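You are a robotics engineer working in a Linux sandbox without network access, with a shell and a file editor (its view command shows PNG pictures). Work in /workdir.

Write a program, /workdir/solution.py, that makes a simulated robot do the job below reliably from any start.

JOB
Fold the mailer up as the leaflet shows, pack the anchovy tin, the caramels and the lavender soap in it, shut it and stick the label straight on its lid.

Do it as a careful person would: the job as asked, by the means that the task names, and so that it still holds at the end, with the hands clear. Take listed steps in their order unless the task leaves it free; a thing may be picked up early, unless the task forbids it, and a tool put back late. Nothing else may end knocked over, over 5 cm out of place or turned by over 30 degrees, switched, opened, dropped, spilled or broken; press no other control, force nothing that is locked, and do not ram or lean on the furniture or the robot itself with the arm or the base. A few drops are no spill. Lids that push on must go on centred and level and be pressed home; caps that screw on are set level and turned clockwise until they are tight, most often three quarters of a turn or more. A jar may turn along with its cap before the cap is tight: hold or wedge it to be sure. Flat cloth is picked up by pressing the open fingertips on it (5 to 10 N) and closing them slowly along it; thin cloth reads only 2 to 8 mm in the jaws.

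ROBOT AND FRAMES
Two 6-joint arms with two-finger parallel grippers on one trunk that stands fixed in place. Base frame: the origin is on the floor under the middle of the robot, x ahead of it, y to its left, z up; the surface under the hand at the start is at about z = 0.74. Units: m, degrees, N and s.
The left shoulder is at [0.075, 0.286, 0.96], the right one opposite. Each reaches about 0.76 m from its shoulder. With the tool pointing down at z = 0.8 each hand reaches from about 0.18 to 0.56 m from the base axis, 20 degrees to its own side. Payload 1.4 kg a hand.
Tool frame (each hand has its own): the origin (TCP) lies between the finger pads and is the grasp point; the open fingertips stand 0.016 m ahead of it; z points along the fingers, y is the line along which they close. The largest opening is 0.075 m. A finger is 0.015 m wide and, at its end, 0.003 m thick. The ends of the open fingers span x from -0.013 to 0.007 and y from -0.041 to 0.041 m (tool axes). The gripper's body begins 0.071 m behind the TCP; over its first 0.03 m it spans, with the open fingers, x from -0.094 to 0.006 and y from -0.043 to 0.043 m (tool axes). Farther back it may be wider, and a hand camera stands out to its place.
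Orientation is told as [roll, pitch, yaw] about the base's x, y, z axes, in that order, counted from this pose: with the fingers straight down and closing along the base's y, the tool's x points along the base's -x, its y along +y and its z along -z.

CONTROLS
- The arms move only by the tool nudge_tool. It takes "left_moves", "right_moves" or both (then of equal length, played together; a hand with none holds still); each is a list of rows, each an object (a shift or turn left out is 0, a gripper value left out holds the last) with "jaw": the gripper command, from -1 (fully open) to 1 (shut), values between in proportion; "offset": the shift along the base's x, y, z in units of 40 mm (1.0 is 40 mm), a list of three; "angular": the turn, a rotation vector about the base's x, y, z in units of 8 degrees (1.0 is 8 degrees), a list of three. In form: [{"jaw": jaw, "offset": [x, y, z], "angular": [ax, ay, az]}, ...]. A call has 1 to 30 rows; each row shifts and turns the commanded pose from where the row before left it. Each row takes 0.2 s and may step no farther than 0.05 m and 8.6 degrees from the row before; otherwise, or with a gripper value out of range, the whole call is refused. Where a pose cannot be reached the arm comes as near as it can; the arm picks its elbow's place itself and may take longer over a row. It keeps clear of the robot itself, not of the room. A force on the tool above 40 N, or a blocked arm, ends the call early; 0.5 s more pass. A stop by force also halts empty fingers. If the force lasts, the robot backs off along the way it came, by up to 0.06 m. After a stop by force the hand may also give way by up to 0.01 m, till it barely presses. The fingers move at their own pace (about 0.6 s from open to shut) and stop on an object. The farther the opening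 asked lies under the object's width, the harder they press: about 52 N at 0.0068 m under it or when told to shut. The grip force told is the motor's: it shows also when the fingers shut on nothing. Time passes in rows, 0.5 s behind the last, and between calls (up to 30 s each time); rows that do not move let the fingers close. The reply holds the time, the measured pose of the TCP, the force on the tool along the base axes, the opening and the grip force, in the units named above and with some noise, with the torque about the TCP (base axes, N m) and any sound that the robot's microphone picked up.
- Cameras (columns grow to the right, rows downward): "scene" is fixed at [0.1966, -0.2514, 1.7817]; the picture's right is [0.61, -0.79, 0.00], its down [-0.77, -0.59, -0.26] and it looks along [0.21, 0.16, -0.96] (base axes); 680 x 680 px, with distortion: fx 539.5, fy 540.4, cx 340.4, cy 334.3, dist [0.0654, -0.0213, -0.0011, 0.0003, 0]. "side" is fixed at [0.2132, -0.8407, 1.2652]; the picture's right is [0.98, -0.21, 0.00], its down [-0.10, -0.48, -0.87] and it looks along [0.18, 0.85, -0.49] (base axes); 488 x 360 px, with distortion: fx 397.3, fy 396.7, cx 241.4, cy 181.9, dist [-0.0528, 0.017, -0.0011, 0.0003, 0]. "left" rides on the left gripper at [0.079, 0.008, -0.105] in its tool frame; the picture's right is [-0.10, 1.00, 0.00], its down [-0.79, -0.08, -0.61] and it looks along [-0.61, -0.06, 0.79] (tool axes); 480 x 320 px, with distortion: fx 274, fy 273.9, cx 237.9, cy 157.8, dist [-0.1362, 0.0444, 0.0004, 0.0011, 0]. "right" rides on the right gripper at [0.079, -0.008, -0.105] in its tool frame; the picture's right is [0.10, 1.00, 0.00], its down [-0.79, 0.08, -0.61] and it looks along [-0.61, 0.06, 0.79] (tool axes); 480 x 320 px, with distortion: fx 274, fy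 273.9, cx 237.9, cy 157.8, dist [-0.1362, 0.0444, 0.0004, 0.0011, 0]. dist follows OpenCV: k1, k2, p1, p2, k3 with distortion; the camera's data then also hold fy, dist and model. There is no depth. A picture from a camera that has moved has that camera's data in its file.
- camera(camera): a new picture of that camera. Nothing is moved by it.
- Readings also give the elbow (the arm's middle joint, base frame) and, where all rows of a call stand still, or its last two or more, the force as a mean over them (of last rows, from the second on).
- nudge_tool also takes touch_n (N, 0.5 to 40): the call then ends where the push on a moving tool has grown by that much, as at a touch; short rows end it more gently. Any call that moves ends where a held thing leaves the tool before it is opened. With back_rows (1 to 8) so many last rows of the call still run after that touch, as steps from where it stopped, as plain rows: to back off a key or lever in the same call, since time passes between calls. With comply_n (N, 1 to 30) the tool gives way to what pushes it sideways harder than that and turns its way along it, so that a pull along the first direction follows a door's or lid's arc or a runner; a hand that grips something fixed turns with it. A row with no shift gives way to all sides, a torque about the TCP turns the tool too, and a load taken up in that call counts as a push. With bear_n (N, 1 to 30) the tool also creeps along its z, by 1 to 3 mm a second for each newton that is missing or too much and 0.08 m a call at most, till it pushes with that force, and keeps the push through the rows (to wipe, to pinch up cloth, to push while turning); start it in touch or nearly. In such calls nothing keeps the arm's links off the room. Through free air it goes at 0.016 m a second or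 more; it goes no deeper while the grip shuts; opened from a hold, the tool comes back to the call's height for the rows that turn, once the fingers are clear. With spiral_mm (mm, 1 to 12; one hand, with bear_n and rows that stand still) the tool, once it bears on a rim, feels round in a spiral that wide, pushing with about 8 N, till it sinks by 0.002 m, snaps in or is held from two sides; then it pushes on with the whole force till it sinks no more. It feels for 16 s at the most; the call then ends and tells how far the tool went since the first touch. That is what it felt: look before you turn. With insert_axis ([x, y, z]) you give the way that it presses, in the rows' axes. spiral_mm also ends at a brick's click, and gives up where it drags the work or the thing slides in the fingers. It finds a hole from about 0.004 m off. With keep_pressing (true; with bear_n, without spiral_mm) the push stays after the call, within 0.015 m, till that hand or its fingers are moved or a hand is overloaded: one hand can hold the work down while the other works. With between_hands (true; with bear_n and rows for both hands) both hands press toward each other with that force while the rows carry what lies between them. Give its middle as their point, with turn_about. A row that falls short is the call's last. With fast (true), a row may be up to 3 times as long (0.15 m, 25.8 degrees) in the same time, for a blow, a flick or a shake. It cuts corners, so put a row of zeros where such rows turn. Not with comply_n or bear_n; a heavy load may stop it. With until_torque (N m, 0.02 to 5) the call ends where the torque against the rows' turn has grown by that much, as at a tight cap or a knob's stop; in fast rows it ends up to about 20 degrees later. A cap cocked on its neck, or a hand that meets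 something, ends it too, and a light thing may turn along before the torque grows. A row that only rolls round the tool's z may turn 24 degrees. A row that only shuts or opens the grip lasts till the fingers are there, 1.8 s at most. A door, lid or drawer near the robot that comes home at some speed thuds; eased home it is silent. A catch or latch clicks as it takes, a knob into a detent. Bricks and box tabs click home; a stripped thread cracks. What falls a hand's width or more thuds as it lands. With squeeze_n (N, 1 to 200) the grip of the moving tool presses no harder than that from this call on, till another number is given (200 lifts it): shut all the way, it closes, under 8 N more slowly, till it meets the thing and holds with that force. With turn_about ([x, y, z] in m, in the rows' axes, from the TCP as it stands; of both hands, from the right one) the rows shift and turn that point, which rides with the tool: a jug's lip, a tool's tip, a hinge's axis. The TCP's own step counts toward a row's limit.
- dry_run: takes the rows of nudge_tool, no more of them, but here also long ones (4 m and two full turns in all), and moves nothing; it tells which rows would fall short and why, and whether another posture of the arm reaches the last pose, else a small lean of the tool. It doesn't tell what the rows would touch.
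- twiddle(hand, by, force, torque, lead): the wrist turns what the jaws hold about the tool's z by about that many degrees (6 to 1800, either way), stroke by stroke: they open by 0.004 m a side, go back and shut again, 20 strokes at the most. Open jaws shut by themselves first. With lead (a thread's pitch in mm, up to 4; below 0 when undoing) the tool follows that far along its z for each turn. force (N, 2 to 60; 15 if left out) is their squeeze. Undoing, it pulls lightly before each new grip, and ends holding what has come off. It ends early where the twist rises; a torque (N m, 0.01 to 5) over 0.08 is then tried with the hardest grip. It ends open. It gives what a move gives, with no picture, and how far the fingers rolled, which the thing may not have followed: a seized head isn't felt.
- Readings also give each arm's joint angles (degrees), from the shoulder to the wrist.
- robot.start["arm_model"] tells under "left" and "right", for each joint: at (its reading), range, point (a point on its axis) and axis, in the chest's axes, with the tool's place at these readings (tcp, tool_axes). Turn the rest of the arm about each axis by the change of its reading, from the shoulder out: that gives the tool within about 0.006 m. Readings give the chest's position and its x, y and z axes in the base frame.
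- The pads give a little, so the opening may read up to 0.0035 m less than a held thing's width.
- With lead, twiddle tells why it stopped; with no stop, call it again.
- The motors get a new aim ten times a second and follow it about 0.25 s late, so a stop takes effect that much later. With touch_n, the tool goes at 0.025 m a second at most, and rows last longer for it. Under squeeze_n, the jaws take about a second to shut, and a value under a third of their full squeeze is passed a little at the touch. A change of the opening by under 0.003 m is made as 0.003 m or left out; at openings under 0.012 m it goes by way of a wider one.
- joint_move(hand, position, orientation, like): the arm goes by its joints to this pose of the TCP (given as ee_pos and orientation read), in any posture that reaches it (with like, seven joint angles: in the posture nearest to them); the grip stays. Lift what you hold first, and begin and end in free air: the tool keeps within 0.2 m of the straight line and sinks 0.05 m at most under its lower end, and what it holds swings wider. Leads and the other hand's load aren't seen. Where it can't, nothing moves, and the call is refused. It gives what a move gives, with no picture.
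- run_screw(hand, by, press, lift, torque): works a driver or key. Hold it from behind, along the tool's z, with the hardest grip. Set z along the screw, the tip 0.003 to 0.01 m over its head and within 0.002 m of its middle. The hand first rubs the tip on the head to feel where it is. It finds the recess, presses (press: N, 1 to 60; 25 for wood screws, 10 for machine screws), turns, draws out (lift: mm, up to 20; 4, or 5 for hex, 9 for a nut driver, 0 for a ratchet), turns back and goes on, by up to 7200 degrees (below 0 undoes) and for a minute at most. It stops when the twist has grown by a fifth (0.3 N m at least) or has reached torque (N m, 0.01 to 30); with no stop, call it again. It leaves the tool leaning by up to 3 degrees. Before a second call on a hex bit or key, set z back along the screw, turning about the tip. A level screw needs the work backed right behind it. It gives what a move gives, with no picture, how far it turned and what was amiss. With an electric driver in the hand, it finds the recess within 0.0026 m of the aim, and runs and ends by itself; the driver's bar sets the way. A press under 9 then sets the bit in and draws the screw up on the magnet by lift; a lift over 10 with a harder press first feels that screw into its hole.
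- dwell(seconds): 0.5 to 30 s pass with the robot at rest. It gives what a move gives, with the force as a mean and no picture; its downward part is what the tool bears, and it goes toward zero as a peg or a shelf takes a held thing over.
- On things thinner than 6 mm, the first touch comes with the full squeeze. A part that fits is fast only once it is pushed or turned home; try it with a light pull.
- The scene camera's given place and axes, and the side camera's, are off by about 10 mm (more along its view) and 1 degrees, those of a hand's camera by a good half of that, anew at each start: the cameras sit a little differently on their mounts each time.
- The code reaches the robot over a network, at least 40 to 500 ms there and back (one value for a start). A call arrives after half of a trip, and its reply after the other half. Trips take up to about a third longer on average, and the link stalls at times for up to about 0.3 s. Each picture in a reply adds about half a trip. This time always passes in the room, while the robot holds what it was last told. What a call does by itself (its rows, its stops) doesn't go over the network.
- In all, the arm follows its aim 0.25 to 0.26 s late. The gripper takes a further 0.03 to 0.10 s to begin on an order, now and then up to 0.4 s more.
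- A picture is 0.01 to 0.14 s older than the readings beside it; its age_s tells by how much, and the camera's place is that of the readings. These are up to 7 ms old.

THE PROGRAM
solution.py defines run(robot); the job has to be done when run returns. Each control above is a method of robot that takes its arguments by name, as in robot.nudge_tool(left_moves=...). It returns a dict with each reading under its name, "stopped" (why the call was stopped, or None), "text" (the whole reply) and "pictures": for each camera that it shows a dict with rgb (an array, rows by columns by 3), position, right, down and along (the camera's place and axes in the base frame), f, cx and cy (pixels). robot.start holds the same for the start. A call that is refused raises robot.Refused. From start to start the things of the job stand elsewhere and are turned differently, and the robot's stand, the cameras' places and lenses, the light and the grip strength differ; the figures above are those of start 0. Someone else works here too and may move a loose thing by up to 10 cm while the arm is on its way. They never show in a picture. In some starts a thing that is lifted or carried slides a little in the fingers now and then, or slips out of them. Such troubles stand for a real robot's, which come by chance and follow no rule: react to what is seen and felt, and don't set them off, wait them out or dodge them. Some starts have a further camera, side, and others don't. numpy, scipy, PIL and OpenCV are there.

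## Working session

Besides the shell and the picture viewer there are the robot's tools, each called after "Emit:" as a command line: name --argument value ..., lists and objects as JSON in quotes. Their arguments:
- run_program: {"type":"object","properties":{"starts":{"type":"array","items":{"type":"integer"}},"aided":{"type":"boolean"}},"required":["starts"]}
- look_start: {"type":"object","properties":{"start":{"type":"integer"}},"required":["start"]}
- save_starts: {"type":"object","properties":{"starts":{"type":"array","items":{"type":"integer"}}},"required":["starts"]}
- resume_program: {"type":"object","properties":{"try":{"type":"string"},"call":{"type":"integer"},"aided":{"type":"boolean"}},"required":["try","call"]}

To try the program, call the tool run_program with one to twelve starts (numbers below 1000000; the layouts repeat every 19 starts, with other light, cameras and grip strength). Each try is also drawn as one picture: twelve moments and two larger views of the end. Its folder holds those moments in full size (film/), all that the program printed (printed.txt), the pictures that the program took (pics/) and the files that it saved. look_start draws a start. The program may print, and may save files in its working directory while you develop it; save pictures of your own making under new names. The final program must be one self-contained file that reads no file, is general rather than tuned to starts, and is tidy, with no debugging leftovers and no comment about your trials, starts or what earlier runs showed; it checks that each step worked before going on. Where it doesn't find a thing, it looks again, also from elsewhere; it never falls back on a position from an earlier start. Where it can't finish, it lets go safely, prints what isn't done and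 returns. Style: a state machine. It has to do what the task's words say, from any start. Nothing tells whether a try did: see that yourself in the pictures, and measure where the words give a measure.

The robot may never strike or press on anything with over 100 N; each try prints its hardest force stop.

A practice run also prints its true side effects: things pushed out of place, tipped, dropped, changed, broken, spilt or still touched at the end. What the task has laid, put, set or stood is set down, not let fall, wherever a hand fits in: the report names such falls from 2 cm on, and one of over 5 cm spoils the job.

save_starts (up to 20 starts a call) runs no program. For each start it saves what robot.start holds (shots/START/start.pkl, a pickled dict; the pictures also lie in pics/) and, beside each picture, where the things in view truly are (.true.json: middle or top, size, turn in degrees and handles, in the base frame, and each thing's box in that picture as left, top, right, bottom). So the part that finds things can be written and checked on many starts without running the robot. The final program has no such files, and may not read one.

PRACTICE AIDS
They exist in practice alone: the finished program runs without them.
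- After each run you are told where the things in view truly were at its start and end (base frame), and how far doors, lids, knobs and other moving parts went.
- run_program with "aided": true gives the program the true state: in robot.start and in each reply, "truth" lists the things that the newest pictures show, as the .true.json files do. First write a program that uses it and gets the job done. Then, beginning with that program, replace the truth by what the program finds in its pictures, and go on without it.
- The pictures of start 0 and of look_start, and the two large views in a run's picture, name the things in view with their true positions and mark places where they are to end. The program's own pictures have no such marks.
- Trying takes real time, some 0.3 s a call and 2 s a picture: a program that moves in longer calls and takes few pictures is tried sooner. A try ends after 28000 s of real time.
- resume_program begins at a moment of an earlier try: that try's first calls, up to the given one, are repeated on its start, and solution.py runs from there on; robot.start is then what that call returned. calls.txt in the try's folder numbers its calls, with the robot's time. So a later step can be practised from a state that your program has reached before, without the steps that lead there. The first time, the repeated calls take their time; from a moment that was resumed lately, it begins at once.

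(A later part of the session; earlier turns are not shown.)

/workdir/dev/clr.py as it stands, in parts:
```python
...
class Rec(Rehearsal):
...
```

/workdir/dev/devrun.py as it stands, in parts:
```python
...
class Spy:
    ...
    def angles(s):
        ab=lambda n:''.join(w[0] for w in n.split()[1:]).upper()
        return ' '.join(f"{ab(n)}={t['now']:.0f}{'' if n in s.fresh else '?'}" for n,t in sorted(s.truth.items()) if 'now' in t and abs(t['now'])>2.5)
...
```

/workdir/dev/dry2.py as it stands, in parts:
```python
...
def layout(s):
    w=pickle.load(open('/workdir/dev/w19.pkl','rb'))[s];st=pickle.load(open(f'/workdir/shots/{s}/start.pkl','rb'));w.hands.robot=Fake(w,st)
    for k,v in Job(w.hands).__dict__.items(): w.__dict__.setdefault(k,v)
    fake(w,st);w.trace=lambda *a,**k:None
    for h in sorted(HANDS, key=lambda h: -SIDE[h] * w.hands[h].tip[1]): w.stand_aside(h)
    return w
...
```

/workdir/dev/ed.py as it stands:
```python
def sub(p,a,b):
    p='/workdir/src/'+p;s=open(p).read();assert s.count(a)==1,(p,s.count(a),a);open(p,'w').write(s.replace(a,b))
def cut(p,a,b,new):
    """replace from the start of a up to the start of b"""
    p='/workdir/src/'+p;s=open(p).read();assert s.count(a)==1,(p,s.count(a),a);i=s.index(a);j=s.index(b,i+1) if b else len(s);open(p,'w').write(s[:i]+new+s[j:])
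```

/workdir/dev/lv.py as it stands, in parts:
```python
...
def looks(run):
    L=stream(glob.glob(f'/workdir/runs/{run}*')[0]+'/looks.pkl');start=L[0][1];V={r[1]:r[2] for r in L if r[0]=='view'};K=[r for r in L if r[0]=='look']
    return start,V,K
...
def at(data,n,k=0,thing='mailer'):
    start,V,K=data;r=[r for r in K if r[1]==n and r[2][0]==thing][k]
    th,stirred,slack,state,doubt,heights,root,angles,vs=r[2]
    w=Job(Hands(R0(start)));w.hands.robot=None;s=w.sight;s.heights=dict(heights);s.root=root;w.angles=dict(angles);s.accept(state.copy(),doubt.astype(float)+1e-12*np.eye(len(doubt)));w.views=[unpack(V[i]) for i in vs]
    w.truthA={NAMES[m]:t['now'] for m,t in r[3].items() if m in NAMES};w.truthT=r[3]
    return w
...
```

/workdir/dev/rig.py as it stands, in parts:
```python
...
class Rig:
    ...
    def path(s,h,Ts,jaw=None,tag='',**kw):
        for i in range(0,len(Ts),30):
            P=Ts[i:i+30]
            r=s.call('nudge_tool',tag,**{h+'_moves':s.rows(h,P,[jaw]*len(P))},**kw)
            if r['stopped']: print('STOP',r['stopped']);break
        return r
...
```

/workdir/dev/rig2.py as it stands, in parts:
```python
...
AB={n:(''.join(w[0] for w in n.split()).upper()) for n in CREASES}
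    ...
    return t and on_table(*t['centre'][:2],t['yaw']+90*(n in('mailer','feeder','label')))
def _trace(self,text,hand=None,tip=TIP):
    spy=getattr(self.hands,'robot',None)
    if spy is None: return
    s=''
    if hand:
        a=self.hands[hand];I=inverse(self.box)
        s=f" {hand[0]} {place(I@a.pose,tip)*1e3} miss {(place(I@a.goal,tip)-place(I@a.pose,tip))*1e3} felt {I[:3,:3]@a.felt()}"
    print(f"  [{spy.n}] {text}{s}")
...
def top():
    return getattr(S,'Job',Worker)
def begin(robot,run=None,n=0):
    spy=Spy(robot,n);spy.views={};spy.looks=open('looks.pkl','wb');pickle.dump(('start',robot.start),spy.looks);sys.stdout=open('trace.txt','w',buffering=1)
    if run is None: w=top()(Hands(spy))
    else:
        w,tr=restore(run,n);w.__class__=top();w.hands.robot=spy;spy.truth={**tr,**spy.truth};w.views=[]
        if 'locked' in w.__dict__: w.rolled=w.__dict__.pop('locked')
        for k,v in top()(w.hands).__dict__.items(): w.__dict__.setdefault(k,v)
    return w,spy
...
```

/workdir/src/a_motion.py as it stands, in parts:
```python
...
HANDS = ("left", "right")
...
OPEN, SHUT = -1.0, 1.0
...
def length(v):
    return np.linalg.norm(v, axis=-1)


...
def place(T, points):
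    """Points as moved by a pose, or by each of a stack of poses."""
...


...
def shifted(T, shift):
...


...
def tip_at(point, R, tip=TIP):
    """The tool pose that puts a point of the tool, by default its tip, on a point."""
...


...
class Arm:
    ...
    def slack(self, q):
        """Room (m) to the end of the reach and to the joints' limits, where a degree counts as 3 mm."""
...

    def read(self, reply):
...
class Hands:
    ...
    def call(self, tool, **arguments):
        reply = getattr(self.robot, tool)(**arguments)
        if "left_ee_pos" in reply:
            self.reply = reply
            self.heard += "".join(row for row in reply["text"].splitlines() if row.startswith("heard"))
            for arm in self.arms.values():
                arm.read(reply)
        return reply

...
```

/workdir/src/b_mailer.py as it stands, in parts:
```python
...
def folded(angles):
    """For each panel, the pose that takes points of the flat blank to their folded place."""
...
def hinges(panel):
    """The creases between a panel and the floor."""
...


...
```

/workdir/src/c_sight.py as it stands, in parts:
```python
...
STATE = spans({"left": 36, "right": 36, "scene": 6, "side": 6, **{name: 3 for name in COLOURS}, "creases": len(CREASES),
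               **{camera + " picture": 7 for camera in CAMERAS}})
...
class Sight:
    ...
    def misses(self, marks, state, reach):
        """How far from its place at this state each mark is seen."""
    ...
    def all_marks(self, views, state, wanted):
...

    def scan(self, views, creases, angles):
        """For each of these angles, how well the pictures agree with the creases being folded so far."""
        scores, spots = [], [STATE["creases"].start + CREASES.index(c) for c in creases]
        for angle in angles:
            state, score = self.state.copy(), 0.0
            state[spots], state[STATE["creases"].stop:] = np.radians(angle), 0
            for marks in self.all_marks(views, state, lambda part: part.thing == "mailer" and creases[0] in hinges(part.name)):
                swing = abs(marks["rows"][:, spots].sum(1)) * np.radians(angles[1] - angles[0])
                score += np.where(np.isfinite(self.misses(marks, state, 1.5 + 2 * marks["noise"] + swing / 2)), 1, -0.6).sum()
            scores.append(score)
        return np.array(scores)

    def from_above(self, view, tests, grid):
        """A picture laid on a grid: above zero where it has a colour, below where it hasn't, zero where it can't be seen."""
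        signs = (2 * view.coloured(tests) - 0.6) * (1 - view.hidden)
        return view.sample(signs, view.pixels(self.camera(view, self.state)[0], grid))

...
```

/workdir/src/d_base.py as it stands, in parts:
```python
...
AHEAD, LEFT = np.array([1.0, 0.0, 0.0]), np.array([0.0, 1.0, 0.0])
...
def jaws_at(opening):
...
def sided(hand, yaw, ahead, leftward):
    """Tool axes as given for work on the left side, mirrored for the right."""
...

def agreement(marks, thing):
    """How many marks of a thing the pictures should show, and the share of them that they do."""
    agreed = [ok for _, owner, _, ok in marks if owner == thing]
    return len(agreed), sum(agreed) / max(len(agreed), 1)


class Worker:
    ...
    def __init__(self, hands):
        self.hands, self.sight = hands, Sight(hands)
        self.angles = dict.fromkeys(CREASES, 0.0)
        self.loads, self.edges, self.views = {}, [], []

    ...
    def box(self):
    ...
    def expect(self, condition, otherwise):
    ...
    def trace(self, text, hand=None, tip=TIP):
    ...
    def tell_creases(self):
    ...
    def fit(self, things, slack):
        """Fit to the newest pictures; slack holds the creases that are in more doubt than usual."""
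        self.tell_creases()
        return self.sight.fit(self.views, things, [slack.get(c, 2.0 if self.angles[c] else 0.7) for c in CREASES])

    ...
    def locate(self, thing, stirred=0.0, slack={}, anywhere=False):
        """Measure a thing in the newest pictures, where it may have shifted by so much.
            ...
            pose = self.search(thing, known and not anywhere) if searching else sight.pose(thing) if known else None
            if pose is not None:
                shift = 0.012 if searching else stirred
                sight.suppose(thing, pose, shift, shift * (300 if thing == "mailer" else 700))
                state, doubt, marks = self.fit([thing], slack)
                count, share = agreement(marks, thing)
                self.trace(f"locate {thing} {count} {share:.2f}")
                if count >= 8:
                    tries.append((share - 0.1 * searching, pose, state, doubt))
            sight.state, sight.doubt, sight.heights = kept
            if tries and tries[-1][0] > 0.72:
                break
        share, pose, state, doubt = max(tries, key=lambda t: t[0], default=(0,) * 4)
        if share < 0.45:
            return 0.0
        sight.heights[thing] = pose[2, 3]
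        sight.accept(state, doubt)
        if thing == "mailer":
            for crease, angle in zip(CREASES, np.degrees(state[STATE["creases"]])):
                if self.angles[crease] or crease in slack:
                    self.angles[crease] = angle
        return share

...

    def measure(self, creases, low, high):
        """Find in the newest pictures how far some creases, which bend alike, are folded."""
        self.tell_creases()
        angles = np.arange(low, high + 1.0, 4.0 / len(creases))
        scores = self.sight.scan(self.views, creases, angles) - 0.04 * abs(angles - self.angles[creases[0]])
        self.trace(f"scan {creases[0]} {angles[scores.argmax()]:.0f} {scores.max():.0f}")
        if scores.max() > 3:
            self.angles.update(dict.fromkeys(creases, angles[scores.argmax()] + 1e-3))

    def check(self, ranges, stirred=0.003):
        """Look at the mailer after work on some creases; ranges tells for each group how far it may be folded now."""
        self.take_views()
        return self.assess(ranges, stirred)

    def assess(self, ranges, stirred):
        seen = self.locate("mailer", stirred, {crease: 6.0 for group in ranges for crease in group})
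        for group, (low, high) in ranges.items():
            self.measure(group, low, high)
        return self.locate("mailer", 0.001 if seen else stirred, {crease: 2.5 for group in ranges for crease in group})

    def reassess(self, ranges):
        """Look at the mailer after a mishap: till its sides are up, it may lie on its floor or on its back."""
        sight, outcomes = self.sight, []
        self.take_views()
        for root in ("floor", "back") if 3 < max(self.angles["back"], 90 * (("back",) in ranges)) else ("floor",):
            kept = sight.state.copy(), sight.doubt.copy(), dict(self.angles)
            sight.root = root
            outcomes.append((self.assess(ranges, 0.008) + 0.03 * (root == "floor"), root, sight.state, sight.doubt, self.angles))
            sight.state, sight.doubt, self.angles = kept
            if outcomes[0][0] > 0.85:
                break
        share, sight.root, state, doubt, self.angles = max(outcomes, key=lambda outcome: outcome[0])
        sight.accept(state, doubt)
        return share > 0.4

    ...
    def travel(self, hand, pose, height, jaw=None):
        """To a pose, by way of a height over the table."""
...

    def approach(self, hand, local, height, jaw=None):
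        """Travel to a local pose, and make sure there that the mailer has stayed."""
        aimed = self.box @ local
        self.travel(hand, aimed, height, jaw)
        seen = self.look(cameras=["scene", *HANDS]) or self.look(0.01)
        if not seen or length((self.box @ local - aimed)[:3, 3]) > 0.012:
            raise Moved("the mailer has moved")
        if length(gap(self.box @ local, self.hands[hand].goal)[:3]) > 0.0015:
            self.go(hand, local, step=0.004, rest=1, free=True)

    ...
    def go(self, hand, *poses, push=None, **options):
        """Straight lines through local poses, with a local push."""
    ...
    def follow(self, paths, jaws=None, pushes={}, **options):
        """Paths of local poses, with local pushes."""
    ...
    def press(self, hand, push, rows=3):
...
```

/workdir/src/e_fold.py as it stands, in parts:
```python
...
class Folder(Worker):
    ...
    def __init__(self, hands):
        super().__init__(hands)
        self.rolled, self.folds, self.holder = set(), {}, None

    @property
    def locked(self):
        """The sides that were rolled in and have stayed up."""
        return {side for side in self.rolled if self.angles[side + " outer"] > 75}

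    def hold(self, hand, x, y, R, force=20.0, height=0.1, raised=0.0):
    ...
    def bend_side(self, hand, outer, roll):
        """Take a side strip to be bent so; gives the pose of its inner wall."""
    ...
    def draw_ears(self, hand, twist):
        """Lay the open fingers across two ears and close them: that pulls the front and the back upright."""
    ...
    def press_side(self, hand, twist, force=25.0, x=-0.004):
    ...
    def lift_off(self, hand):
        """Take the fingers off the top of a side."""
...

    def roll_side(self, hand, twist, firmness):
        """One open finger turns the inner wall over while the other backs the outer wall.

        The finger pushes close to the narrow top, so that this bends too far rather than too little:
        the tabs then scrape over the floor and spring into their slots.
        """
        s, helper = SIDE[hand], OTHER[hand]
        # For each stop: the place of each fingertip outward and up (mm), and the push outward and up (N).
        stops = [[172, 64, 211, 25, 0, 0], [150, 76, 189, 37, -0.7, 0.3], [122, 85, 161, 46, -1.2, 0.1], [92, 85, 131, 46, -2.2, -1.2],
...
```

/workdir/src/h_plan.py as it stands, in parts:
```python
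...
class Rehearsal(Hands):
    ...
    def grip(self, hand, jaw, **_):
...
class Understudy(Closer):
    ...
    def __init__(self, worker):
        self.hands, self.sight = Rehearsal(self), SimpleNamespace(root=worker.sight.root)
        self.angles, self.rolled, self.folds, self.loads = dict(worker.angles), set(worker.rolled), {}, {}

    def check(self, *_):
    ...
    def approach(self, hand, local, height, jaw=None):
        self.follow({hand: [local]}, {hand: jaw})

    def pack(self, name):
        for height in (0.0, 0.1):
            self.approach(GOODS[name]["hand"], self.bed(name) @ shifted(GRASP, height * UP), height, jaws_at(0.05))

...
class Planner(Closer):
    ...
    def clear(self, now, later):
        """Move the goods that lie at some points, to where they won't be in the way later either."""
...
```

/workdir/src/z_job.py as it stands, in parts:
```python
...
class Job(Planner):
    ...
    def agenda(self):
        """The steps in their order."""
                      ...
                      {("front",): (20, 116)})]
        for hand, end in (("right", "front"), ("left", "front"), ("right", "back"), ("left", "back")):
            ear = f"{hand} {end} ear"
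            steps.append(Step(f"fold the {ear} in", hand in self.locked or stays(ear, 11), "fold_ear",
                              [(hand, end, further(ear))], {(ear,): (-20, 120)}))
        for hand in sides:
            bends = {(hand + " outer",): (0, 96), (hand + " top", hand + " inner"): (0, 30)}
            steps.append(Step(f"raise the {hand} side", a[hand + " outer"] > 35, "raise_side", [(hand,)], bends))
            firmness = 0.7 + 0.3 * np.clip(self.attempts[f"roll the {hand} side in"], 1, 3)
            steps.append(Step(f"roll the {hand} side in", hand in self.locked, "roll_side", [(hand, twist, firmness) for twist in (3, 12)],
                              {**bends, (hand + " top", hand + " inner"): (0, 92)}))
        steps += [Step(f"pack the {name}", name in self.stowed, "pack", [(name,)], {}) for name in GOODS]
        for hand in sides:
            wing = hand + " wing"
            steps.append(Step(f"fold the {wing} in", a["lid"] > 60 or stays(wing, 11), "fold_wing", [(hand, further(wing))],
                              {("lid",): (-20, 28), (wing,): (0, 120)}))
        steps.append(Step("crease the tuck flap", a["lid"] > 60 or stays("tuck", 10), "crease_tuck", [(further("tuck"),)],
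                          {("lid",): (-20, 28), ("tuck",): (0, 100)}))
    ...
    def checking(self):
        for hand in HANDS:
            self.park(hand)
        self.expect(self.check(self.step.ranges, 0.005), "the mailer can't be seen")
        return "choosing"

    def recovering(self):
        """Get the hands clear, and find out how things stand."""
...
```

```bash
cd /workdir; cat dev/ed.py; python - <<'E'
import sys;sys.path.insert(0,'/workdir/dev')
import re
p='/workdir/src/e_fold.py';s=open(p).read()
i=s.index('    def roll_side(self')
s=s[:i]+'''    def roll_side(self, hand, twist):
        """One open finger turns the inner wall over while the other backs the outer wall, till the first rests on the top."""
        s, helper = SIDE[hand], OTHER[hand]
        # For each stop: the place of each fingertip outward and up (mm), and the push outward and up (N).
        stops = [[172, 64, 211, 25, 0, 0], [150, 76, 189, 37, -0.7, 0.3], [122, 85, 161, 46, -1.2, 0.1], [92, 85, 131, 46, -2.2, -1.2],
                 [86, 80, 116, 50, -2.5, -2.6], [85, 71, 103, 48, -2.5, -4.5], [85, 64, 100, 42, -2.5, -6]]

        def station(stop):
            lead, trail = np.array([[-8, s * stop[0], stop[1]], [-8, s * stop[2], stop[3]]]) / 1000
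            R = rx(-s * np.degrees(np.arctan2(stop[1] - stop[3], stop[2] - stop[0]))) @ aim(0, 24, 0)
            return tip_at((lead + trail) / 2, R), jaws_at(min(0.075, length(lead - trail))), [0, s * stop[4], stop[5]]

        if helper in self.locked:
            self.press_side(helper, twist, 20)
        else:
            self.draw_ears(helper, twist)
        first = station(stops[0])[0]
        self.approach(hand, shifted(first, [0, s * 0.035, 0.02]), 0.05, OPEN)
        self.go(hand, first, rest=1, free=True)
        for last, stop in zip(stops, stops[1:]):
            poses, jaws, pushes = zip(*[station(k) for k in np.linspace(last, stop, 5)[1:]])
            self.follow({hand: poses}, {hand: jaws}, {hand: pushes}, squeeze_n=200)
            self.trace(f"rolled {stop[:4]} {self.hands[hand].opening}", hand)
        self.lift_off(helper)
        self.lock_side(hand)
        self.press(hand, -2 * UP, 4)
        self.hands.grip(hand, jaws_at(0.045))
        self.go(hand, station(stops[3])[0], station(stops[1])[0], step=0.012)
        if hand not in self.locked:
            self.bend_side(hand, 52, 100)

    def lock_side(self, hand):
        """While a hand presses on the top of a side, the other sweeps the inner wall down till its tabs click into their slots."""
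        s, helper = SIDE[hand], OTHER[hand]

        def against(roll):
            T = self.bend_side(hand, 90, roll)
            return tip_at(place(T, [-0.008, s * 0.215, -0.003]), sided(helper, 0, 26, -25)), T[:3, 2]

        poses, normals = zip(*[against(roll) for roll in np.linspace(85, 180, 17)])
        self.bend_side(hand, 90, 120)
        self.holder, self.hands.heard = hand, ""
        self.reach(helper, shifted(poses[0], 0.005 * UP), 0.1, SHUT)
        self.trace("wedged", hand)
        self.follow({helper: poses}, pushes={helper: np.array(normals) * np.linspace(0, 3, 17)[:, None]})
        self.bend_side(hand, 90, 180)
        for out, down in ((6, 6), (10, 8), (7, 14), (2, 6), (3, 20), (5, 6), (15, 7), (9, 12), (2, 8), (4, 26)):
            self.trace("swept", helper)
            self.trace("wedged", hand)
            self.hands.follow({h: [self.hands[h].goal] * 5 for h in HANDS},
                              pushes={helper: self.box[:3, :3] @ (s * out * LEFT),
                                      hand: self.box[:3, :3] @ (-s * (1 + 0.25 * down + 0.4 * out) * LEFT - down * UP)})
            if "click" in self.hands.heard:
                self.lock(hand)
                if down > 12:
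                    break
        self.press(helper, np.zeros(3), 4)
        self.press(hand, -s * 2.5 * LEFT - 6 * UP, 4)
        self.go(helper, shifted(poses[-1], -s * 0.03 * LEFT), shifted(poses[0], [0, -s * 0.05, 0.03]), step=0.015)

    def lock(self, side):
        """A side that is locked holds its ears and the front and back walls square."""
        self.locked.add(side)
        self.square |= {"front", "back"} | {f"{side} {part}" for part in ("outer", "top", "inner", "front ear", "back ear")}
        self.angles.update(dict.fromkeys(self.square, 90.0))
'''
s=s.replace('''        self.rolled, self.folds, self.holder = set(), {}, None

    @property
    def locked(self):
        """The sides that were rolled in and have stayed up."""
        return {side for side in self.rolled if self.angles[side + " outer"] > 75}
''','''        self.locked, self.folds, self.holder = set(), {}, None
''')
open(p,'w').write(s)

p='/workdir/src/d_base.py';s=open(p).read()
s=s.replace('''        self.angles = dict.fromkeys(CREASES, 0.0)
''','''        self.angles, self.square = dict.fromkeys(CREASES, 0.0), set()
''')
s=s.replace('''        return self.sight.fit(self.views, things, [slack.get(c, 2.0 if self.angles[c] else 0.7) for c in CREASES])''',
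'''        return self.sight.fit(self.views, things, [0.5 if c in self.square else slack.get(c, 2.0 if self.angles[c] else 0.7) for c in CREASES])''')
s=s.replace('''                if self.angles[crease] or crease in slack:''','''                if crease not in self.square and (self.angles[crease] or crease in slack):''')
s=s.replace('''    def approach(self, hand, local, height, jaw=None):
        """Travel to a local pose, and make sure there that the mailer has stayed."""
        aimed = self.box @ local
        self.travel(hand, aimed, height, jaw)
''','''    def reach(self, hand, local, height, jaw=None):
        self.travel(hand, self.box @ local, height, jaw)

    def approach(self, hand, local, height, jaw=None):
        """Travel to a local pose, and make sure there that the mailer has stayed."""
        aimed = self.box @ local
        self.reach(hand, local, height, jaw)
''')
open(p,'w').write(s)

p='/workdir/src/h_plan.py';s=open(p).read()
s=s.replace('''        self.angles, self.rolled, self.folds, self.loads = dict(worker.angles), set(worker.rolled), {}, {}
''','''        self.angles, self.square, self.locked = dict(worker.angles), set(worker.square), set(worker.locked)
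        self.folds, self.loads = {}, {}
''')
s=s.replace('''        self.follow({hand: [local]}, {hand: jaw})

''','''        self.follow({hand: [local]}, {hand: jaw})

    reach = approach

''')
open(p,'w').write(s)

p='/workdir/src/z_job.py';s=open(p).read()
s=s.replace('''            firmness = 0.7 + 0.3 * np.clip(self.attempts[f"roll the {hand} side in"], 1, 3)
''','').replace("[(hand, twist, firmness) for twist in (3, 12)]","[(hand, twist) for twist in (3, 12)]")
open(p,'w').write(s)
E
sed -i "s/        if 'locked' in w.__dict__: w.rolled=w.__dict__.pop('locked')/        if 'rolled' in w.__dict__: w.square=set();w.locked=set();[w.lock(h) for h in w.__dict__.pop('rolled')]/" dev/rig2.py
cat > dev/t51.py <<'E'
from clr import *
w=layout(5)
A={'front':86,'back':86,'left wing':15}
for h,e in (("right", "front"), ("left", "front"), ("right", "back"), ("left", "back")): A[f'{h} {e} ear']=85
A.update({'right outer':50,'right top':10,'right inner':10})
class U(Understudy):
    def only(s,hand):
        s.locked=set();s.hands.heard=''
        s.roll_side(hand,3)
o=clear(w,A,'only',('right',),cls=U)
u=U(w);u.hands=Rec(u);u.only('right');print([(i,{h[0]:(place(T,TIP)*1e3).round() for h,(T,_) in r[0].items()}) for i,r in enumerate(u.hands.rec)])
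A.update({'left outer':50,'left top':10,'left inner':10,'right outer':90,'right top':90,'right inner':90});clear(w,A,'only',('left',),cls=U)
E
python dev/t51.py
```

```text
def sub(p,a,b):
    p='/workdir/src/'+p;s=open(p).read();assert s.count(a)==1,(p,s.count(a),a);open(p,'w').write(s.replace(a,b))
def cut(p,a,b,new):
    """replace from the start of a up to the start of b"""
    p='/workdir/src/'+p;s=open(p).read();assert s.count(a)==1,(p,s.count(a),a);i=s.index(a);j=s.index(b,i+1) if b else len(s);open(p,'w').write(s[:i]+new+s[j:])
only ('right',) r right inner:-8@11 l right inner:-7@15 l left wing:-5@1 r right top:-0@11 r right outer:4@11 l lid:7@17 arms:8@15 l tuck:11@21 l right top:14@16 l right front ear:15@17 l front:15@17 / 24
[(0, {'l': array([ -3.,  81., 819.])}), (1, {'l': array([ -3.,  81., 807.])}), (2, {'l': array([ -3.,  81., 807.])}), (3, {'l': array([ -3.,  81., 797.])}), (4, {'l': array([ -3.,  81., 797.]), 'r': array([  -8., -226.,  804.])}), (5, {'l': array([ -3.,  81., 797.]), 'r': array([  -8., -192.,  784.])}), (6, {'l': array([ -3.,  81., 797.]), 'r': array([  -8., -169.,  796.])}), (7, {'l': array([ -3.,  81., 797.]), 'r': array([  -8., -142.,  806.])}), (8, {'l': array([ -3.,  81., 797.]), 'r': array([  -8., -112.,  806.])}), (9, {'l': array([ -3.,  81., 797.]), 'r': array([  -8., -101.,  805.])}), (10, {'l': array([ -3.,  81., 797.]), 'r': array([ -8., -94., 800.])}), (11, {'l': array([ -3.,  81., 797.]), 'r': array([ -8., -92., 793.])}), (12, {'l': array([ -3.,  81., 797.]), 'r': array([ -8., -92., 793.])}), (13, {'l': array([ -3.,  81., 827.]), 'r': array([ -8., -92., 793.])}), (14, {'l': array([ -8., -47., 823.]), 'r': array([ -8., -92., 793.])}), (15, {'l': array([ -8., -87., 758.]), 'r': array([ -8., -92., 793.])}), (16, {'l': array([ -8.,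 -87., 758.]), 'r': array([ -8., -92., 793.])}), (17, {'l': array([ -8., -87., 758.]), 'r': array([ -8., -92., 793.])}), (18, {'l': array([ -8., -87., 758.]), 'r': array([ -8., -92., 793.])}), (19, {'l': array([ -8., -87., 758.]), 'r': array([ -8., -92., 793.])}), (20, {'l': array([ -8., -87., 758.]), 'r': array([ -8., -92., 793.])}), (21, {'l': array([ -8.,   3., 848.]), 'r': array([ -8., -92., 793.])}), (22, {'l': array([ -8.,   3., 848.]), 'r': array([ -8., -92., 793.])}), (23, {'l': array([ -8.,   3., 848.]), 'r': array([  -8., -169.,  796.])})]
only ('left',) l left inner:-9@11 r left inner:-7@15 l left top:-0@11 l left outer:4@11 r lid:7@17 arms:8@15 r right wing:9@1 r tuck:11@21 l left wing:13@9 r left top:14@16 r left front ear:15@17 r front:15@17 / 24
```

```bash
cd /workdir; python - <<'E'
import sys;sys.path.insert(0,'/workdir/dev')
from ed import *
cut('e_fold.py','''        poses, normals = zip(*[against(roll)''','''        self.press(helper, np.zeros(3), 4)''','''        def push(out, down):
            pushes = {helper: s * out * LEFT, hand: -s * (1 + 0.25 * down + 0.4 * out) * LEFT - down * UP}
            self.hands.follow({h: [self.hands[h].goal] * 5 for h in HANDS}, pushes={h: self.box[:3, :3] @ p for h, p in pushes.items()})
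            self.trace(f"swept {out}", helper)
            self.trace(f"wedged {down}", hand)

        poses, normals = zip(*[against(roll) for roll in np.linspace(85, 180, 17)])
        self.bend_side(hand, 90, 120)
        self.holder, self.hands.heard = hand, ""
        self.reach(helper, shifted(poses[0], 0.005 * UP), 0.1, SHUT)
        self.trace("wedged", hand)
        self.follow({helper: poses}, pushes={helper: np.array(normals) * np.linspace(0, 3, 17)[:, None]})
        self.trace("swept", helper)
        self.bend_side(hand, 90, 180)
        for out, down in ((6, 6), (10, 8), (7, 14), (2, 6), (3, 20), (5, 6), (15, 7), (9, 12), (2, 8), (4, 26)):
            push(out, down)
            if "click" in self.hands.heard:
                self.lock(hand)
                push(1, 20)
                break
        push(0, 6)
''')
sub('e_fold.py','''        self.press(helper, np.zeros(3), 4)
        self.press(hand, -s * 2.5 * LEFT - 6 * UP, 4)
''','')
sub('c_sight.py','''lambda part: part.thing == "mailer" and creases[0] in hinges(part.name)):''','''lambda part: part.thing == "mailer"):''')
sub('a_motion.py','''        if "left_ee_pos" in reply:
            self.reply = reply
            self.heard += "".join(row for row in reply["text"].splitlines() if row.startswith("heard"))
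''','''        self.heard += "".join(row for row in reply["text"].splitlines() if row.startswith("heard"))
        if "left_ee_pos" in reply:
            self.reply = reply
''')
E
cat > dev/t52.py <<'E'
"""Regression of checks: old result / new result / truth; and the per-panel agreement."""
from lv import *
RANGES={}
def groups(w,keys):
    for st in w.agenda():
        if {c for g in st.ranges for c in g}==set(keys): r=st.ranges
    return r
for run in sys.argv[1:]:
    D=looks(run);K=[r for r in D[2] if r[2][0]=='mailer']
    for r,r2 in zip(K,K[1:]):
        if r[2][2] and max(r[2][2].values())==6 and r2[1]==r[1] and r[1]==r2[1] and r2[2][2] and max(r2[2][2].values())==2.5:
            k=[id(x) for x in K if x[1]==r[1]].index(id(r))
            w=at(D,r[1],k);old=r2[2][7]
            for h in HANDS:
                if w.truthA.get(h+' top',0)>85 and w.truthA.get(h+' outer',0)>85: w.lock(h)
            R={g:v for g,v in groups(w,r[2][2]).items() if g[0] not in w.square}
            t0=time.time();share=w.assess(R,r[2][1]);dt=time.time()-t0
            marks=w.fit(['mailer'],{})[2];P={}
            for _,_,part,ok in marks: P.setdefault(part,[]).append(ok)
            print(run[-1],r[1],'%.2f'%share,' '.join(f"{AB[c]}:{old[c]:.0f}>{w.angles[c]:.0f}({w.truthA.get(c,0):.0f})" for c in CREASES if c in r[2][2] and c not in w.square or abs(w.angles[c]-w.truthA.get(c,0))>13),'|',' '.join(f"{AB.get(p,p)} {sum(v)}/{len(v)}" for p,v in P.items() if len(v)>=5 and np.mean(v)<0.5),'%.0fs'%dt,flush=True)
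E
sed -i 's/^def _trace(self,text,hand=None,tip=TIP):/def _trace(self,text,hand=None,tip=TIP):/' dev/rig2.py
(python dev/t52.py 076_start9 076_start0 > /tmp/a.txt 2>&1 &  python dev/t52.py 076_start5 076_start2 076_start8 076_start3 > /tmp/b.txt 2>&1; wait); cat /tmp/a.txt /tmp/b.txt
```

```text
9 141 0.93 F:4>0(0) B:0>-0(0) |  3s
Traceback (most recent call last):
  File "/workdir/dev/t52.py", line 16, in <module>
    R={g:v for g,v in groups(w,r[2][2]).items() if g[0] not in w.square}
                      ~~~~~~^^^^^^^^^^^
  File "/workdir/dev/t52.py", line 7, in groups
    return r
           ^
UnboundLocalError: cannot access local variable 'r' where it is not associated with a value
Traceback (most recent call last):
  File "/workdir/dev/t52.py", line 16, in <module>
    R={g:v for g,v in groups(w,r[2][2]).items() if g[0] not in w.square}
                      ~~~~~~^^^^^^^^^^^
  File "/workdir/dev/t52.py", line 7, in groups
    return r
           ^
UnboundLocalError: cannot access local variable 'r' where it is not associated with a value
```

```bash
cd /workdir; python - <<'E'
s=open('dev/t52.py').read()
s=s.replace("    for st in w.agenda():","    r={('back',):(0,24)} if set(keys)=={'back'} else {tuple(keys):(0,22)}\n    for st in w.agenda():")
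open('dev/t52.py','w').write(s)
E
(python dev/t52.py 076_start9 076_start0 > /tmp/a.txt 2>&1 &  python dev/t52.py 076_start5 076_start2 076_start8 076_start3 > /tmp/b.txt 2>&1; wait); cat /tmp/a.txt /tmp/b.txt | cut -c1-170
```

```text
9 141 0.93 F:4>0(0) B:0>-0(0) |  11s
9 172 0.98 B:8>9(9) |  1s
9 219 0.97 F:40>41(41) B:32>33(32) | RW 3/8 11s
9 256 0.95 B:52>53(52) L:0>0(1) LW:-4>-0(0) RW:20>19(8) |  18s
9 298 0.89 B:84>85(87) L:4>4(2) LW:0>2(0) RW:12>10(8) | LBE 3/22 RBE 8/22 10s
9 340 0.80 F:84>87(86) | LFE 10/37 LBE 5/23 RBE 6/18 4s
9 382 0.84 RFE:84>85(83) | LFE 8/44 LBE 5/23 RBE 9/22 5s
9 425 0.91 LFE:88>90(85) | LBE 4/23 RBE 9/22 6s
9 467 0.93 RBE:88>87(83) | LBE 3/29 5s
9 516 0.97 LBE:-16>-14(-12) |  5s
9 582 0.97 LBE:84>86(84) |  5s
9 612 0.97 RT:10>12(5) RI:10>12(20) |  2s
9 635 0.96 RO:40>41(41) RT:14>14(5) RI:14>14(21) |  10s
9 691 0.97  |  2s
9 720 0.95 LT:14>14(1) LI:14>14(26) |  2s
9 743 0.95 LO:44>43(42) LT:10>12(1) LI:10>12(24) |  12s
9 799 0.98  |  2s
9 972 0.92 L:-4>-2(-2) RW:92>94(92) |  7s
9 1016 0.92 L:-4>-3(-2) LW:96>96(95) |  7s
9 1051 0.86 L:0>2(1) T:52>54(54) |  11s
9 1078 0.90 L:84>96(92) |  14s
9 1104 0.90 L:84>92(92) |  5s
9 1133 0.89 L:84>92(92) |  5s
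0 158 1.00 B:8>10(10) |  9s
0 207 0.99 F:12>12(13) B:32>32(32) |  10s
0 262 1.00 F:36>38(38) B:32>32(32) |  8s
0 302 0.99 B:52>52(52) L:0>1(1) LW:-4>-0(0) RW:4>5(4) |  10s
0 346 0.96 B:84>84(84) L:4>3(1) LW:-4>1(0) RW:0>6(4) |  13s
0 388 0.89 F:84>84(84) |  5s
0 430 0.95 RFE:92>89(85) |  7s
0 472 0.95 LFE:88>91(86) |  7s
0 539 0.96 RBE:84>86(85) | LBE 9/22 10s
0 581 0.98 LBE:-12>-8(-7) |  11s
0 625 0.96 LBE:92>91(91) |  7s
0 651 0.99 RT:10>11(1) RI:10>12(24) |  1s
0 674 0.97 RO:40>40(41) RT:14>13(1) RI:14>14(24) |  13s
0 729 0.85 RO:88>92(90) RT:70>70(69) RI:70>70(109) | RFE 5/14 RBE 2/14 11s
0 757 0.95 LT:12>13(5) LI:12>13(24) RI:70>70(109) |  2s
0 780 0.83 LO:44>41(41) LT:12>13(4) LI:12>13(22) RO:90>90(52) RT:70>70(51) | RO 32/72 RT 1/14 RI 1/12 10s
0 832 0.81 LO:88>90(90) LT:70>67(80) LI:70>68(99) RO:89>89(52) RT:70>70(47) | RBE 6/21 RO 25/65 RT 0/14 10s
5 173 0.98 B:8>9(9) |  4s
5 219 0.99 F:40>39(39) B:32>33(33) |  7s
5 256 0.99 B:52>53(52) L:0>0(1) LW:8>3(2) RW:0>1(0) |  13s
5 300 0.94 B:84>84(84) L:0>2(1) LW:4>4(2) RW:4>2(0) |  20s
5 340 0.82 F:84>86(85) | LFE 14/41 RFE 17/56 7s
5 382 0.88 RFE:84>85(83) | LFE 11/44 LBE 11/23 6s
5 424 0.93 LFE:80>82(82) |  6s
5 466 0.94 RBE:88>87(86) | LBE 7/20 6s
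5 509 0.97 LBE:84>85(84) |  6s
5 537 0.97 RT:14>14(1) RI:14>14(28) |  2s
5 560 0.97 RO:36>37(38) RT:16>15(1) RI:16>16(28) | floor 1/7 10s
5 616 0.90 RO:52>52(52) RT:54>52(35) RI:54>52(72) | RI 7/20 RFE 1/5 RBE 2/5 11s
5 673 0.91 RO:52>52(52) RT:54>54(32) RI:54>54(75) | RFE 2/6 RBE 2/7 RI 10/28 13s
5 729 0.92 RO:56>52(52) RT:54>54(31) RI:54>55(76) | RFE 2/6 RBE 2/6 12s
2 209 0.97 B:8>9(9) |  4s
2 257 0.98 F:40>42(42) B:32>33(33) |  12s
2 294 0.99 B:52>53(53) L:0>1(1) LW:4>3(1) RW:8>1(0) |  18s
2 338 0.93 B:84>84(85) L:4>4(1) LW:4>3(1) RW:0>1(0) | LBE 13/31 11s
2 381 0.80 F:84>86(86) | LFE 18/55 LBE 13/28 RFE 14/58 13s
2 424 0.85 RFE:84>85(82) | LBE 14/32 LFE 12/41 8s
2 466 0.94 LFE:84>85(84) | LBE 14/29 7s
2 588 0.93 RBE:84>87(85) | LBE 13/32 8s
2 655 0.96 LBE:80>82(82) |  7s
2 684 0.94 RT:14>13(6) RI:14>14(21) |  2s
2 707 0.92 RO:40>39(40) RT:14>14(6) RI:14>14(21) |  13s
2 763 0.92 RO:56>53(52) RT:52>54(35) RI:52>54(72) | RFE 2/6 RBE 4/12 19s
2 821 0.90 RO:56>53(52) RT:50>53(32) RI:50>52(73) | RFE 2/6 RBE 4/12 15s
2 879 0.93 RO:56>53(52) RT:54>54(32) RI:54>54(76) | RFE 2/6 RBE 3/11 12s
8 158 0.99 B:12>10(10) |  6s
8 207 0.98 F:40>42(42) B:32>33(33) |  8s
8 285 0.99 B:52>53(52) L:0>1(1) LW:4>3(3) RW:8>1(0) |  8s
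8 329 0.95 B:84>84(84) L:4>3(1) LW:0>4(3) RW:0>1(0) |  9s
8 341 0.96 F:40>42(41) |  5s
8 383 0.83 F:84>85(85) | LFE 5/31 floor 0/11 RFE 8/29 4s
8 425 0.91 RFE:80>87(83) | LFE 10/35 3s
8 467 0.94 LFE:84>95(84) |  3s
8 547 0.93 RBE:84>83(82) |  3s
8 627 0.97 LBE:-4>-6(-5) |  3s
8 645 0.97 LBE:0>-6(-5) |  3s
8 663 0.97 LBE:0>-6(-5) |  3s
3 108 0.97 F:4>0(0) B:0>0(-0) |  3s
3 297 0.95 F:0>-0(0) B:0>-0(-0) |  3s
3 335 0.95 F:0>0(0) B:0>-0(-0) |  3s
```

```bash
cd /workdir; python - <<'E'
import sys;sys.path.insert(0,'/workdir/dev')
from ed import *
cut('c_sight.py','    def scan(self','    def from_above','''    def scan(self, views, creases, angles, step, panel):
        """For each of these angles of some creases, how well the pictures agree with a panel and those that hang on it."""
        scores, spots = [], [STATE["creases"].start + CREASES.index(c) for c in creases]
        for angle in angles:
            state, score = self.state.copy(), 0.0
            state[spots], state[STATE["creases"].stop:] = np.radians(angle), 0
            for marks in self.all_marks(views, state, lambda part: part.thing == "mailer" and panel in hinges(part.name) + ["floor"]):
                swing = abs(marks["rows"][:, spots].sum(1)) * np.radians(step)
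                score += np.where(np.isfinite(self.misses(marks, state, 1.5 + 2 * marks["noise"] + swing / 2)), 1, -0.6).sum()
            scores.append(score)
        return np.array(scores)

''')
cut('d_base.py','    def measure(self','    def check(self','''    def measure(self, creases, low, high):
        """Find in the newest pictures how far some creases, which bend alike, are folded."""
        self.tell_creases()
        step, expected = 4.0 / len(creases), self.angles[creases[0]]
        angles = np.arange(low, high + 1.0, step) + 1e-3
        best = angles[(self.sight.scan(self.views, creases, angles, step, creases[0]) - 0.04 * abs(angles - expected)).argmax()]
        new, old = self.sight.scan(self.views, creases, [best, expected], step, "floor")
        self.trace(f"scan {creases[0]} {expected:.0f} {best:.0f} {new - old:.0f}")
        if new - old > 0.05 * abs(best - expected):
            self.angles.update(dict.fromkeys(creases, best))

''')
cut('d_base.py','    def assess(self','    def reassess','''    def assess(self, ranges, stirred):
        """Measure the creases that were worked on, and any other whose panel isn't where it should be."""
        ranges = {group: span for group, span in ranges.items() if group[0] not in self.square}
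        worked = [crease for group in ranges for crease in group]
        seen = self.locate("mailer", stirred, dict.fromkeys(worked, 6.0))
        for group, span in ranges.items():
            self.measure(group, *span)
        seen = self.locate("mailer", 0.001 if seen else stirred, dict.fromkeys(worked, 2.5))
        counts = {c: agreement(self.marks, c) for c in CREASES if seen and c not in worked and c not in self.square}
        strays = [crease for crease, (count, share) in counts.items() if count >= 10 and share < 0.45]
        for crease in strays:
            self.measure((crease,), -20 * ("ear" in crease), 116)
        return self.locate("mailer", 0.001, dict.fromkeys(strays, 2.5)) if strays else seen

''')
sub('d_base.py','''def agreement(marks, thing):
    """How many marks of a thing the pictures should show, and the share of them that they do."""
    agreed = [ok for _, owner, _, ok in marks if owner == thing]''','''def agreement(marks, name):
    """How many marks of a thing or a panel the pictures should show, and the share of them that they do."""
    agreed = [ok for *owners, ok in marks if name in owners]''')
sub('d_base.py','tries.append((share - 0.1 * searching, pose, state, doubt))','tries.append((share - 0.1 * searching, pose, state, doubt, marks))')
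sub('d_base.py','''        share, pose, state, doubt = max(tries, key=lambda t: t[0], default=(0,) * 4)''','''        share, pose, state, doubt, self.marks = max(tries, key=lambda t: t[0], default=(0,) * 5)''')
sub('d_base.py','self.loads, self.edges, self.views = {}, [], []','self.loads, self.edges, self.views, self.marks = {}, [], [], []')
sub('z_job.py','''        self.expect(self.check(self.step.ranges, 0.005), "the mailer can't be seen")
''','''        self.expect(self.check(self.step.ranges, 0.005), "the mailer can't be seen")
        if self.step.moves == "roll_side" and self.attempts[self.step.name] > 1 and self.angles[self.way[0] + " outer"] > 82:
            self.lock(self.way[0])
''')
E
(python dev/t52.py 076_start9 076_start0 > /tmp/a.txt 2>&1 &  python dev/t52.py 076_start5 076_start2 076_start8 076_start3 > /tmp/b.txt 2>&1; wait); cat /tmp/a.txt /tmp/b.txt | cut -c1-170 | awk '{printf "%s%s", $0, (NR%2?"  ##  ":"\n")}'
```

```text
9 141 0.93 F:4>0(0) B:0>-0(0) |  7s  ##  9 172 0.98 B:8>9(9) |  5s
9 219 0.97 F:40>41(41) B:32>33(32) | RW 3/8 10s  ##  9 256 0.95 B:52>53(52) L:0>0(1) LW:-4>0(0) RW:20>19(8) |  8s
9 298 0.96 B:84>86(87) L:4>3(2) LW:0>1(0) RW:12>10(8) |  15s  ##  9 340 0.90 F:84>87(86) |  9s
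9 382 0.96 RFE:84>86(83) |  5s  ##  9 425 0.97 LFE:88>88(85) |  8s
9 467 0.98 RBE:88>86(83) |  9s  ##  9 516 0.97 LBE:-16>-14(-12) |  2s
9 582 0.97 LBE:84>86(84) |  4s  ##  9 612 0.97 RT:10>11(5) RI:10>12(20) |  1s
9 635 0.96 RO:40>41(41) RT:14>13(5) RI:14>13(21) |  4s  ##  9 691 0.97  |  4s
9 720 0.95 LT:14>12(1) LI:14>15(26) |  4s  ##  9 743 0.95 LO:44>43(42) LT:10>12(1) LI:10>13(24) |  7s
9 799 0.98  |  2s  ##  9 972 0.93 L:-4>-2(-2) RW:92>94(92) |  5s
9 1016 0.92 L:-4>-3(-2) LW:96>96(95) |  7s  ##  9 1051 0.86 L:0>2(1) T:52>54(54) |  3s
9 1078 0.89 L:84>94(92) |  2s  ##  9 1104 0.90 L:84>94(92) |  2s
9 1133 0.89 L:84>94(92) |  7s  ##  0 158 1.00 B:8>10(10) |  6s
0 207 0.99 F:12>13(13) B:32>32(32) |  8s  ##  0 262 1.00 F:36>38(38) B:32>32(32) |  9s
0 302 0.99 B:52>53(52) L:0>0(1) LW:-4>-0(0) RW:4>4(4) |  12s  ##  0 346 0.96 B:84>84(84) L:4>3(1) LW:-4>1(0) RW:0>6(4) |  9s
0 388 0.89 F:84>84(84) |  7s  ##  0 430 0.95 RFE:92>89(85) |  2s
0 472 0.95 LFE:88>87(86) |  6s  ##  0 539 0.98 RBE:84>86(85) |  3s
0 581 0.98 LBE:-12>-8(-7) |  2s  ##  0 625 0.96 LBE:92>91(91) |  2s
0 651 0.99 RT:10>10(1) RI:10>14(24) |  2s  ##  0 674 0.97 RO:40>40(41) RT:14>13(1) RI:14>13(24) |  14s
0 729 0.83 RO:88>93(90) RT:70>70(69) RI:70>70(109) | RFE 5/16 RBE 2/14 10s  ##  0 757 0.95 LT:12>13(5) LI:12>13(24) RI:70>70(109) |  1s
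0 780 0.94 LO:44>41(41) LT:12>13(4) LI:12>13(22) |  11s  ##  0 832 0.90 LO:88>90(90) LT:70>66(80) LI:70>69(99) RBE:84>8(85) | RBE 2/16 12s
5 173 0.98 B:8>9(9) |  5s  ##  5 219 0.99 F:40>39(39) B:32>33(33) |  9s
5 256 0.99 B:52>53(52) L:0>0(1) LW:8>2(2) RW:0>1(0) |  10s  ##  5 300 0.94 B:84>84(84) L:0>2(1) LW:4>4(2) RW:4>1(0) |  8s
5 340 0.93 F:84>86(85) |  8s  ##  5 382 0.93 RFE:84>85(83) | RBE 12/25 10s
5 424 0.93 LFE:80>86(82) |  3s  ##  5 466 0.96 RBE:88>88(86) |  4s
5 509 0.97 LBE:84>85(84) |  3s  ##  5 537 0.97 RT:14>14(1) RI:14>15(28) |  4s
5 560 0.97 RO:36>38(38) RT:16>15(1) RI:16>16(28) | floor 1/7 8s  ##  5 616 0.92 RO:52>52(52) RT:54>54(35) RI:54>54(72) | RFE 2/6 RI 6/19 RBE 2/5 4s
5 673 0.91 RO:52>52(52) RT:54>54(32) RI:54>54(75) | RFE 2/6 RBE 2/7 RI 10/28 4s  ##  5 729 0.92 RO:56>52(52) RT:54>54(31) RI:54>55(76) | RFE 2/6 RBE 2/6 4s
2 209 0.97 B:8>9(9) |  9s  ##  2 257 0.98 F:40>42(42) B:32>33(33) |  4s
2 294 0.99 B:52>53(53) L:0>1(1) LW:4>2(1) RW:8>1(0) |  10s  ##  2 338 0.96 B:84>84(85) L:4>3(1) LW:4>2(1) RW:0>1(0) |  13s
2 381 0.93 F:84>86(86) | LBE 13/28 7s  ##  2 424 0.93 RFE:84>84(82) | LBE 14/32 9s
2 466 0.94 LFE:84>85(84) | LBE 14/29 7s  ##  2 588 0.96 RBE:84>87(85) |  14s
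2 655 0.96 LBE:80>82(82) |  2s  ##  2 684 0.94 RT:14>13(6) RI:14>14(21) |  6s
2 707 0.92 RO:40>39(40) RT:14>14(6) RI:14>14(21) |  8s  ##  2 763 0.93 RO:56>52(52) RT:52>54(35) RI:52>54(72) | RFE 2/6 14s
2 821 0.89 RBE:86>65(85) RO:56>52(52) RT:50>86(32) RI:50>84(73) | RFE 2/18 RBE 7/26 10s  ##  2 879 0.94 RO:56>52(52) RT:54>54(32) RI:54>55(76) | RFE 2/6 4s
8 158 0.99 B:12>10(10) |  2s  ##  8 207 0.98 F:40>42(42) B:32>33(33) |  3s
8 285 0.99 B:52>53(52) L:0>1(1) LW:4>3(3) RW:8>1(0) |  14s  ##  8 329 0.95 B:84>84(84) L:4>3(1) LW:0>4(3) RW:0>1(0) |  9s
8 341 0.96 F:40>42(41) |  2s  ##  8 383 0.95 F:84>85(85) |  7s
8 425 0.94 RFE:80>86(83) |  8s  ##  8 467 0.95 LFE:84>89(84) |  2s
8 547 0.93 RBE:84>83(82) |  2s  ##  8 627 0.97 LBE:-4>-6(-5) |  1s
8 645 0.97 LBE:0>-6(-5) |  1s  ##  8 663 0.97 LBE:0>-6(-5) |  1s
3 108 0.97 F:4>0(0) B:0>0(-0) |  2s  ##  3 297 0.95 F:0>-0(0) B:0>-0(-0) |  2s
3 335 0.95 F:0>0(0) B:0>-0(-0) |  2s  ##  
```

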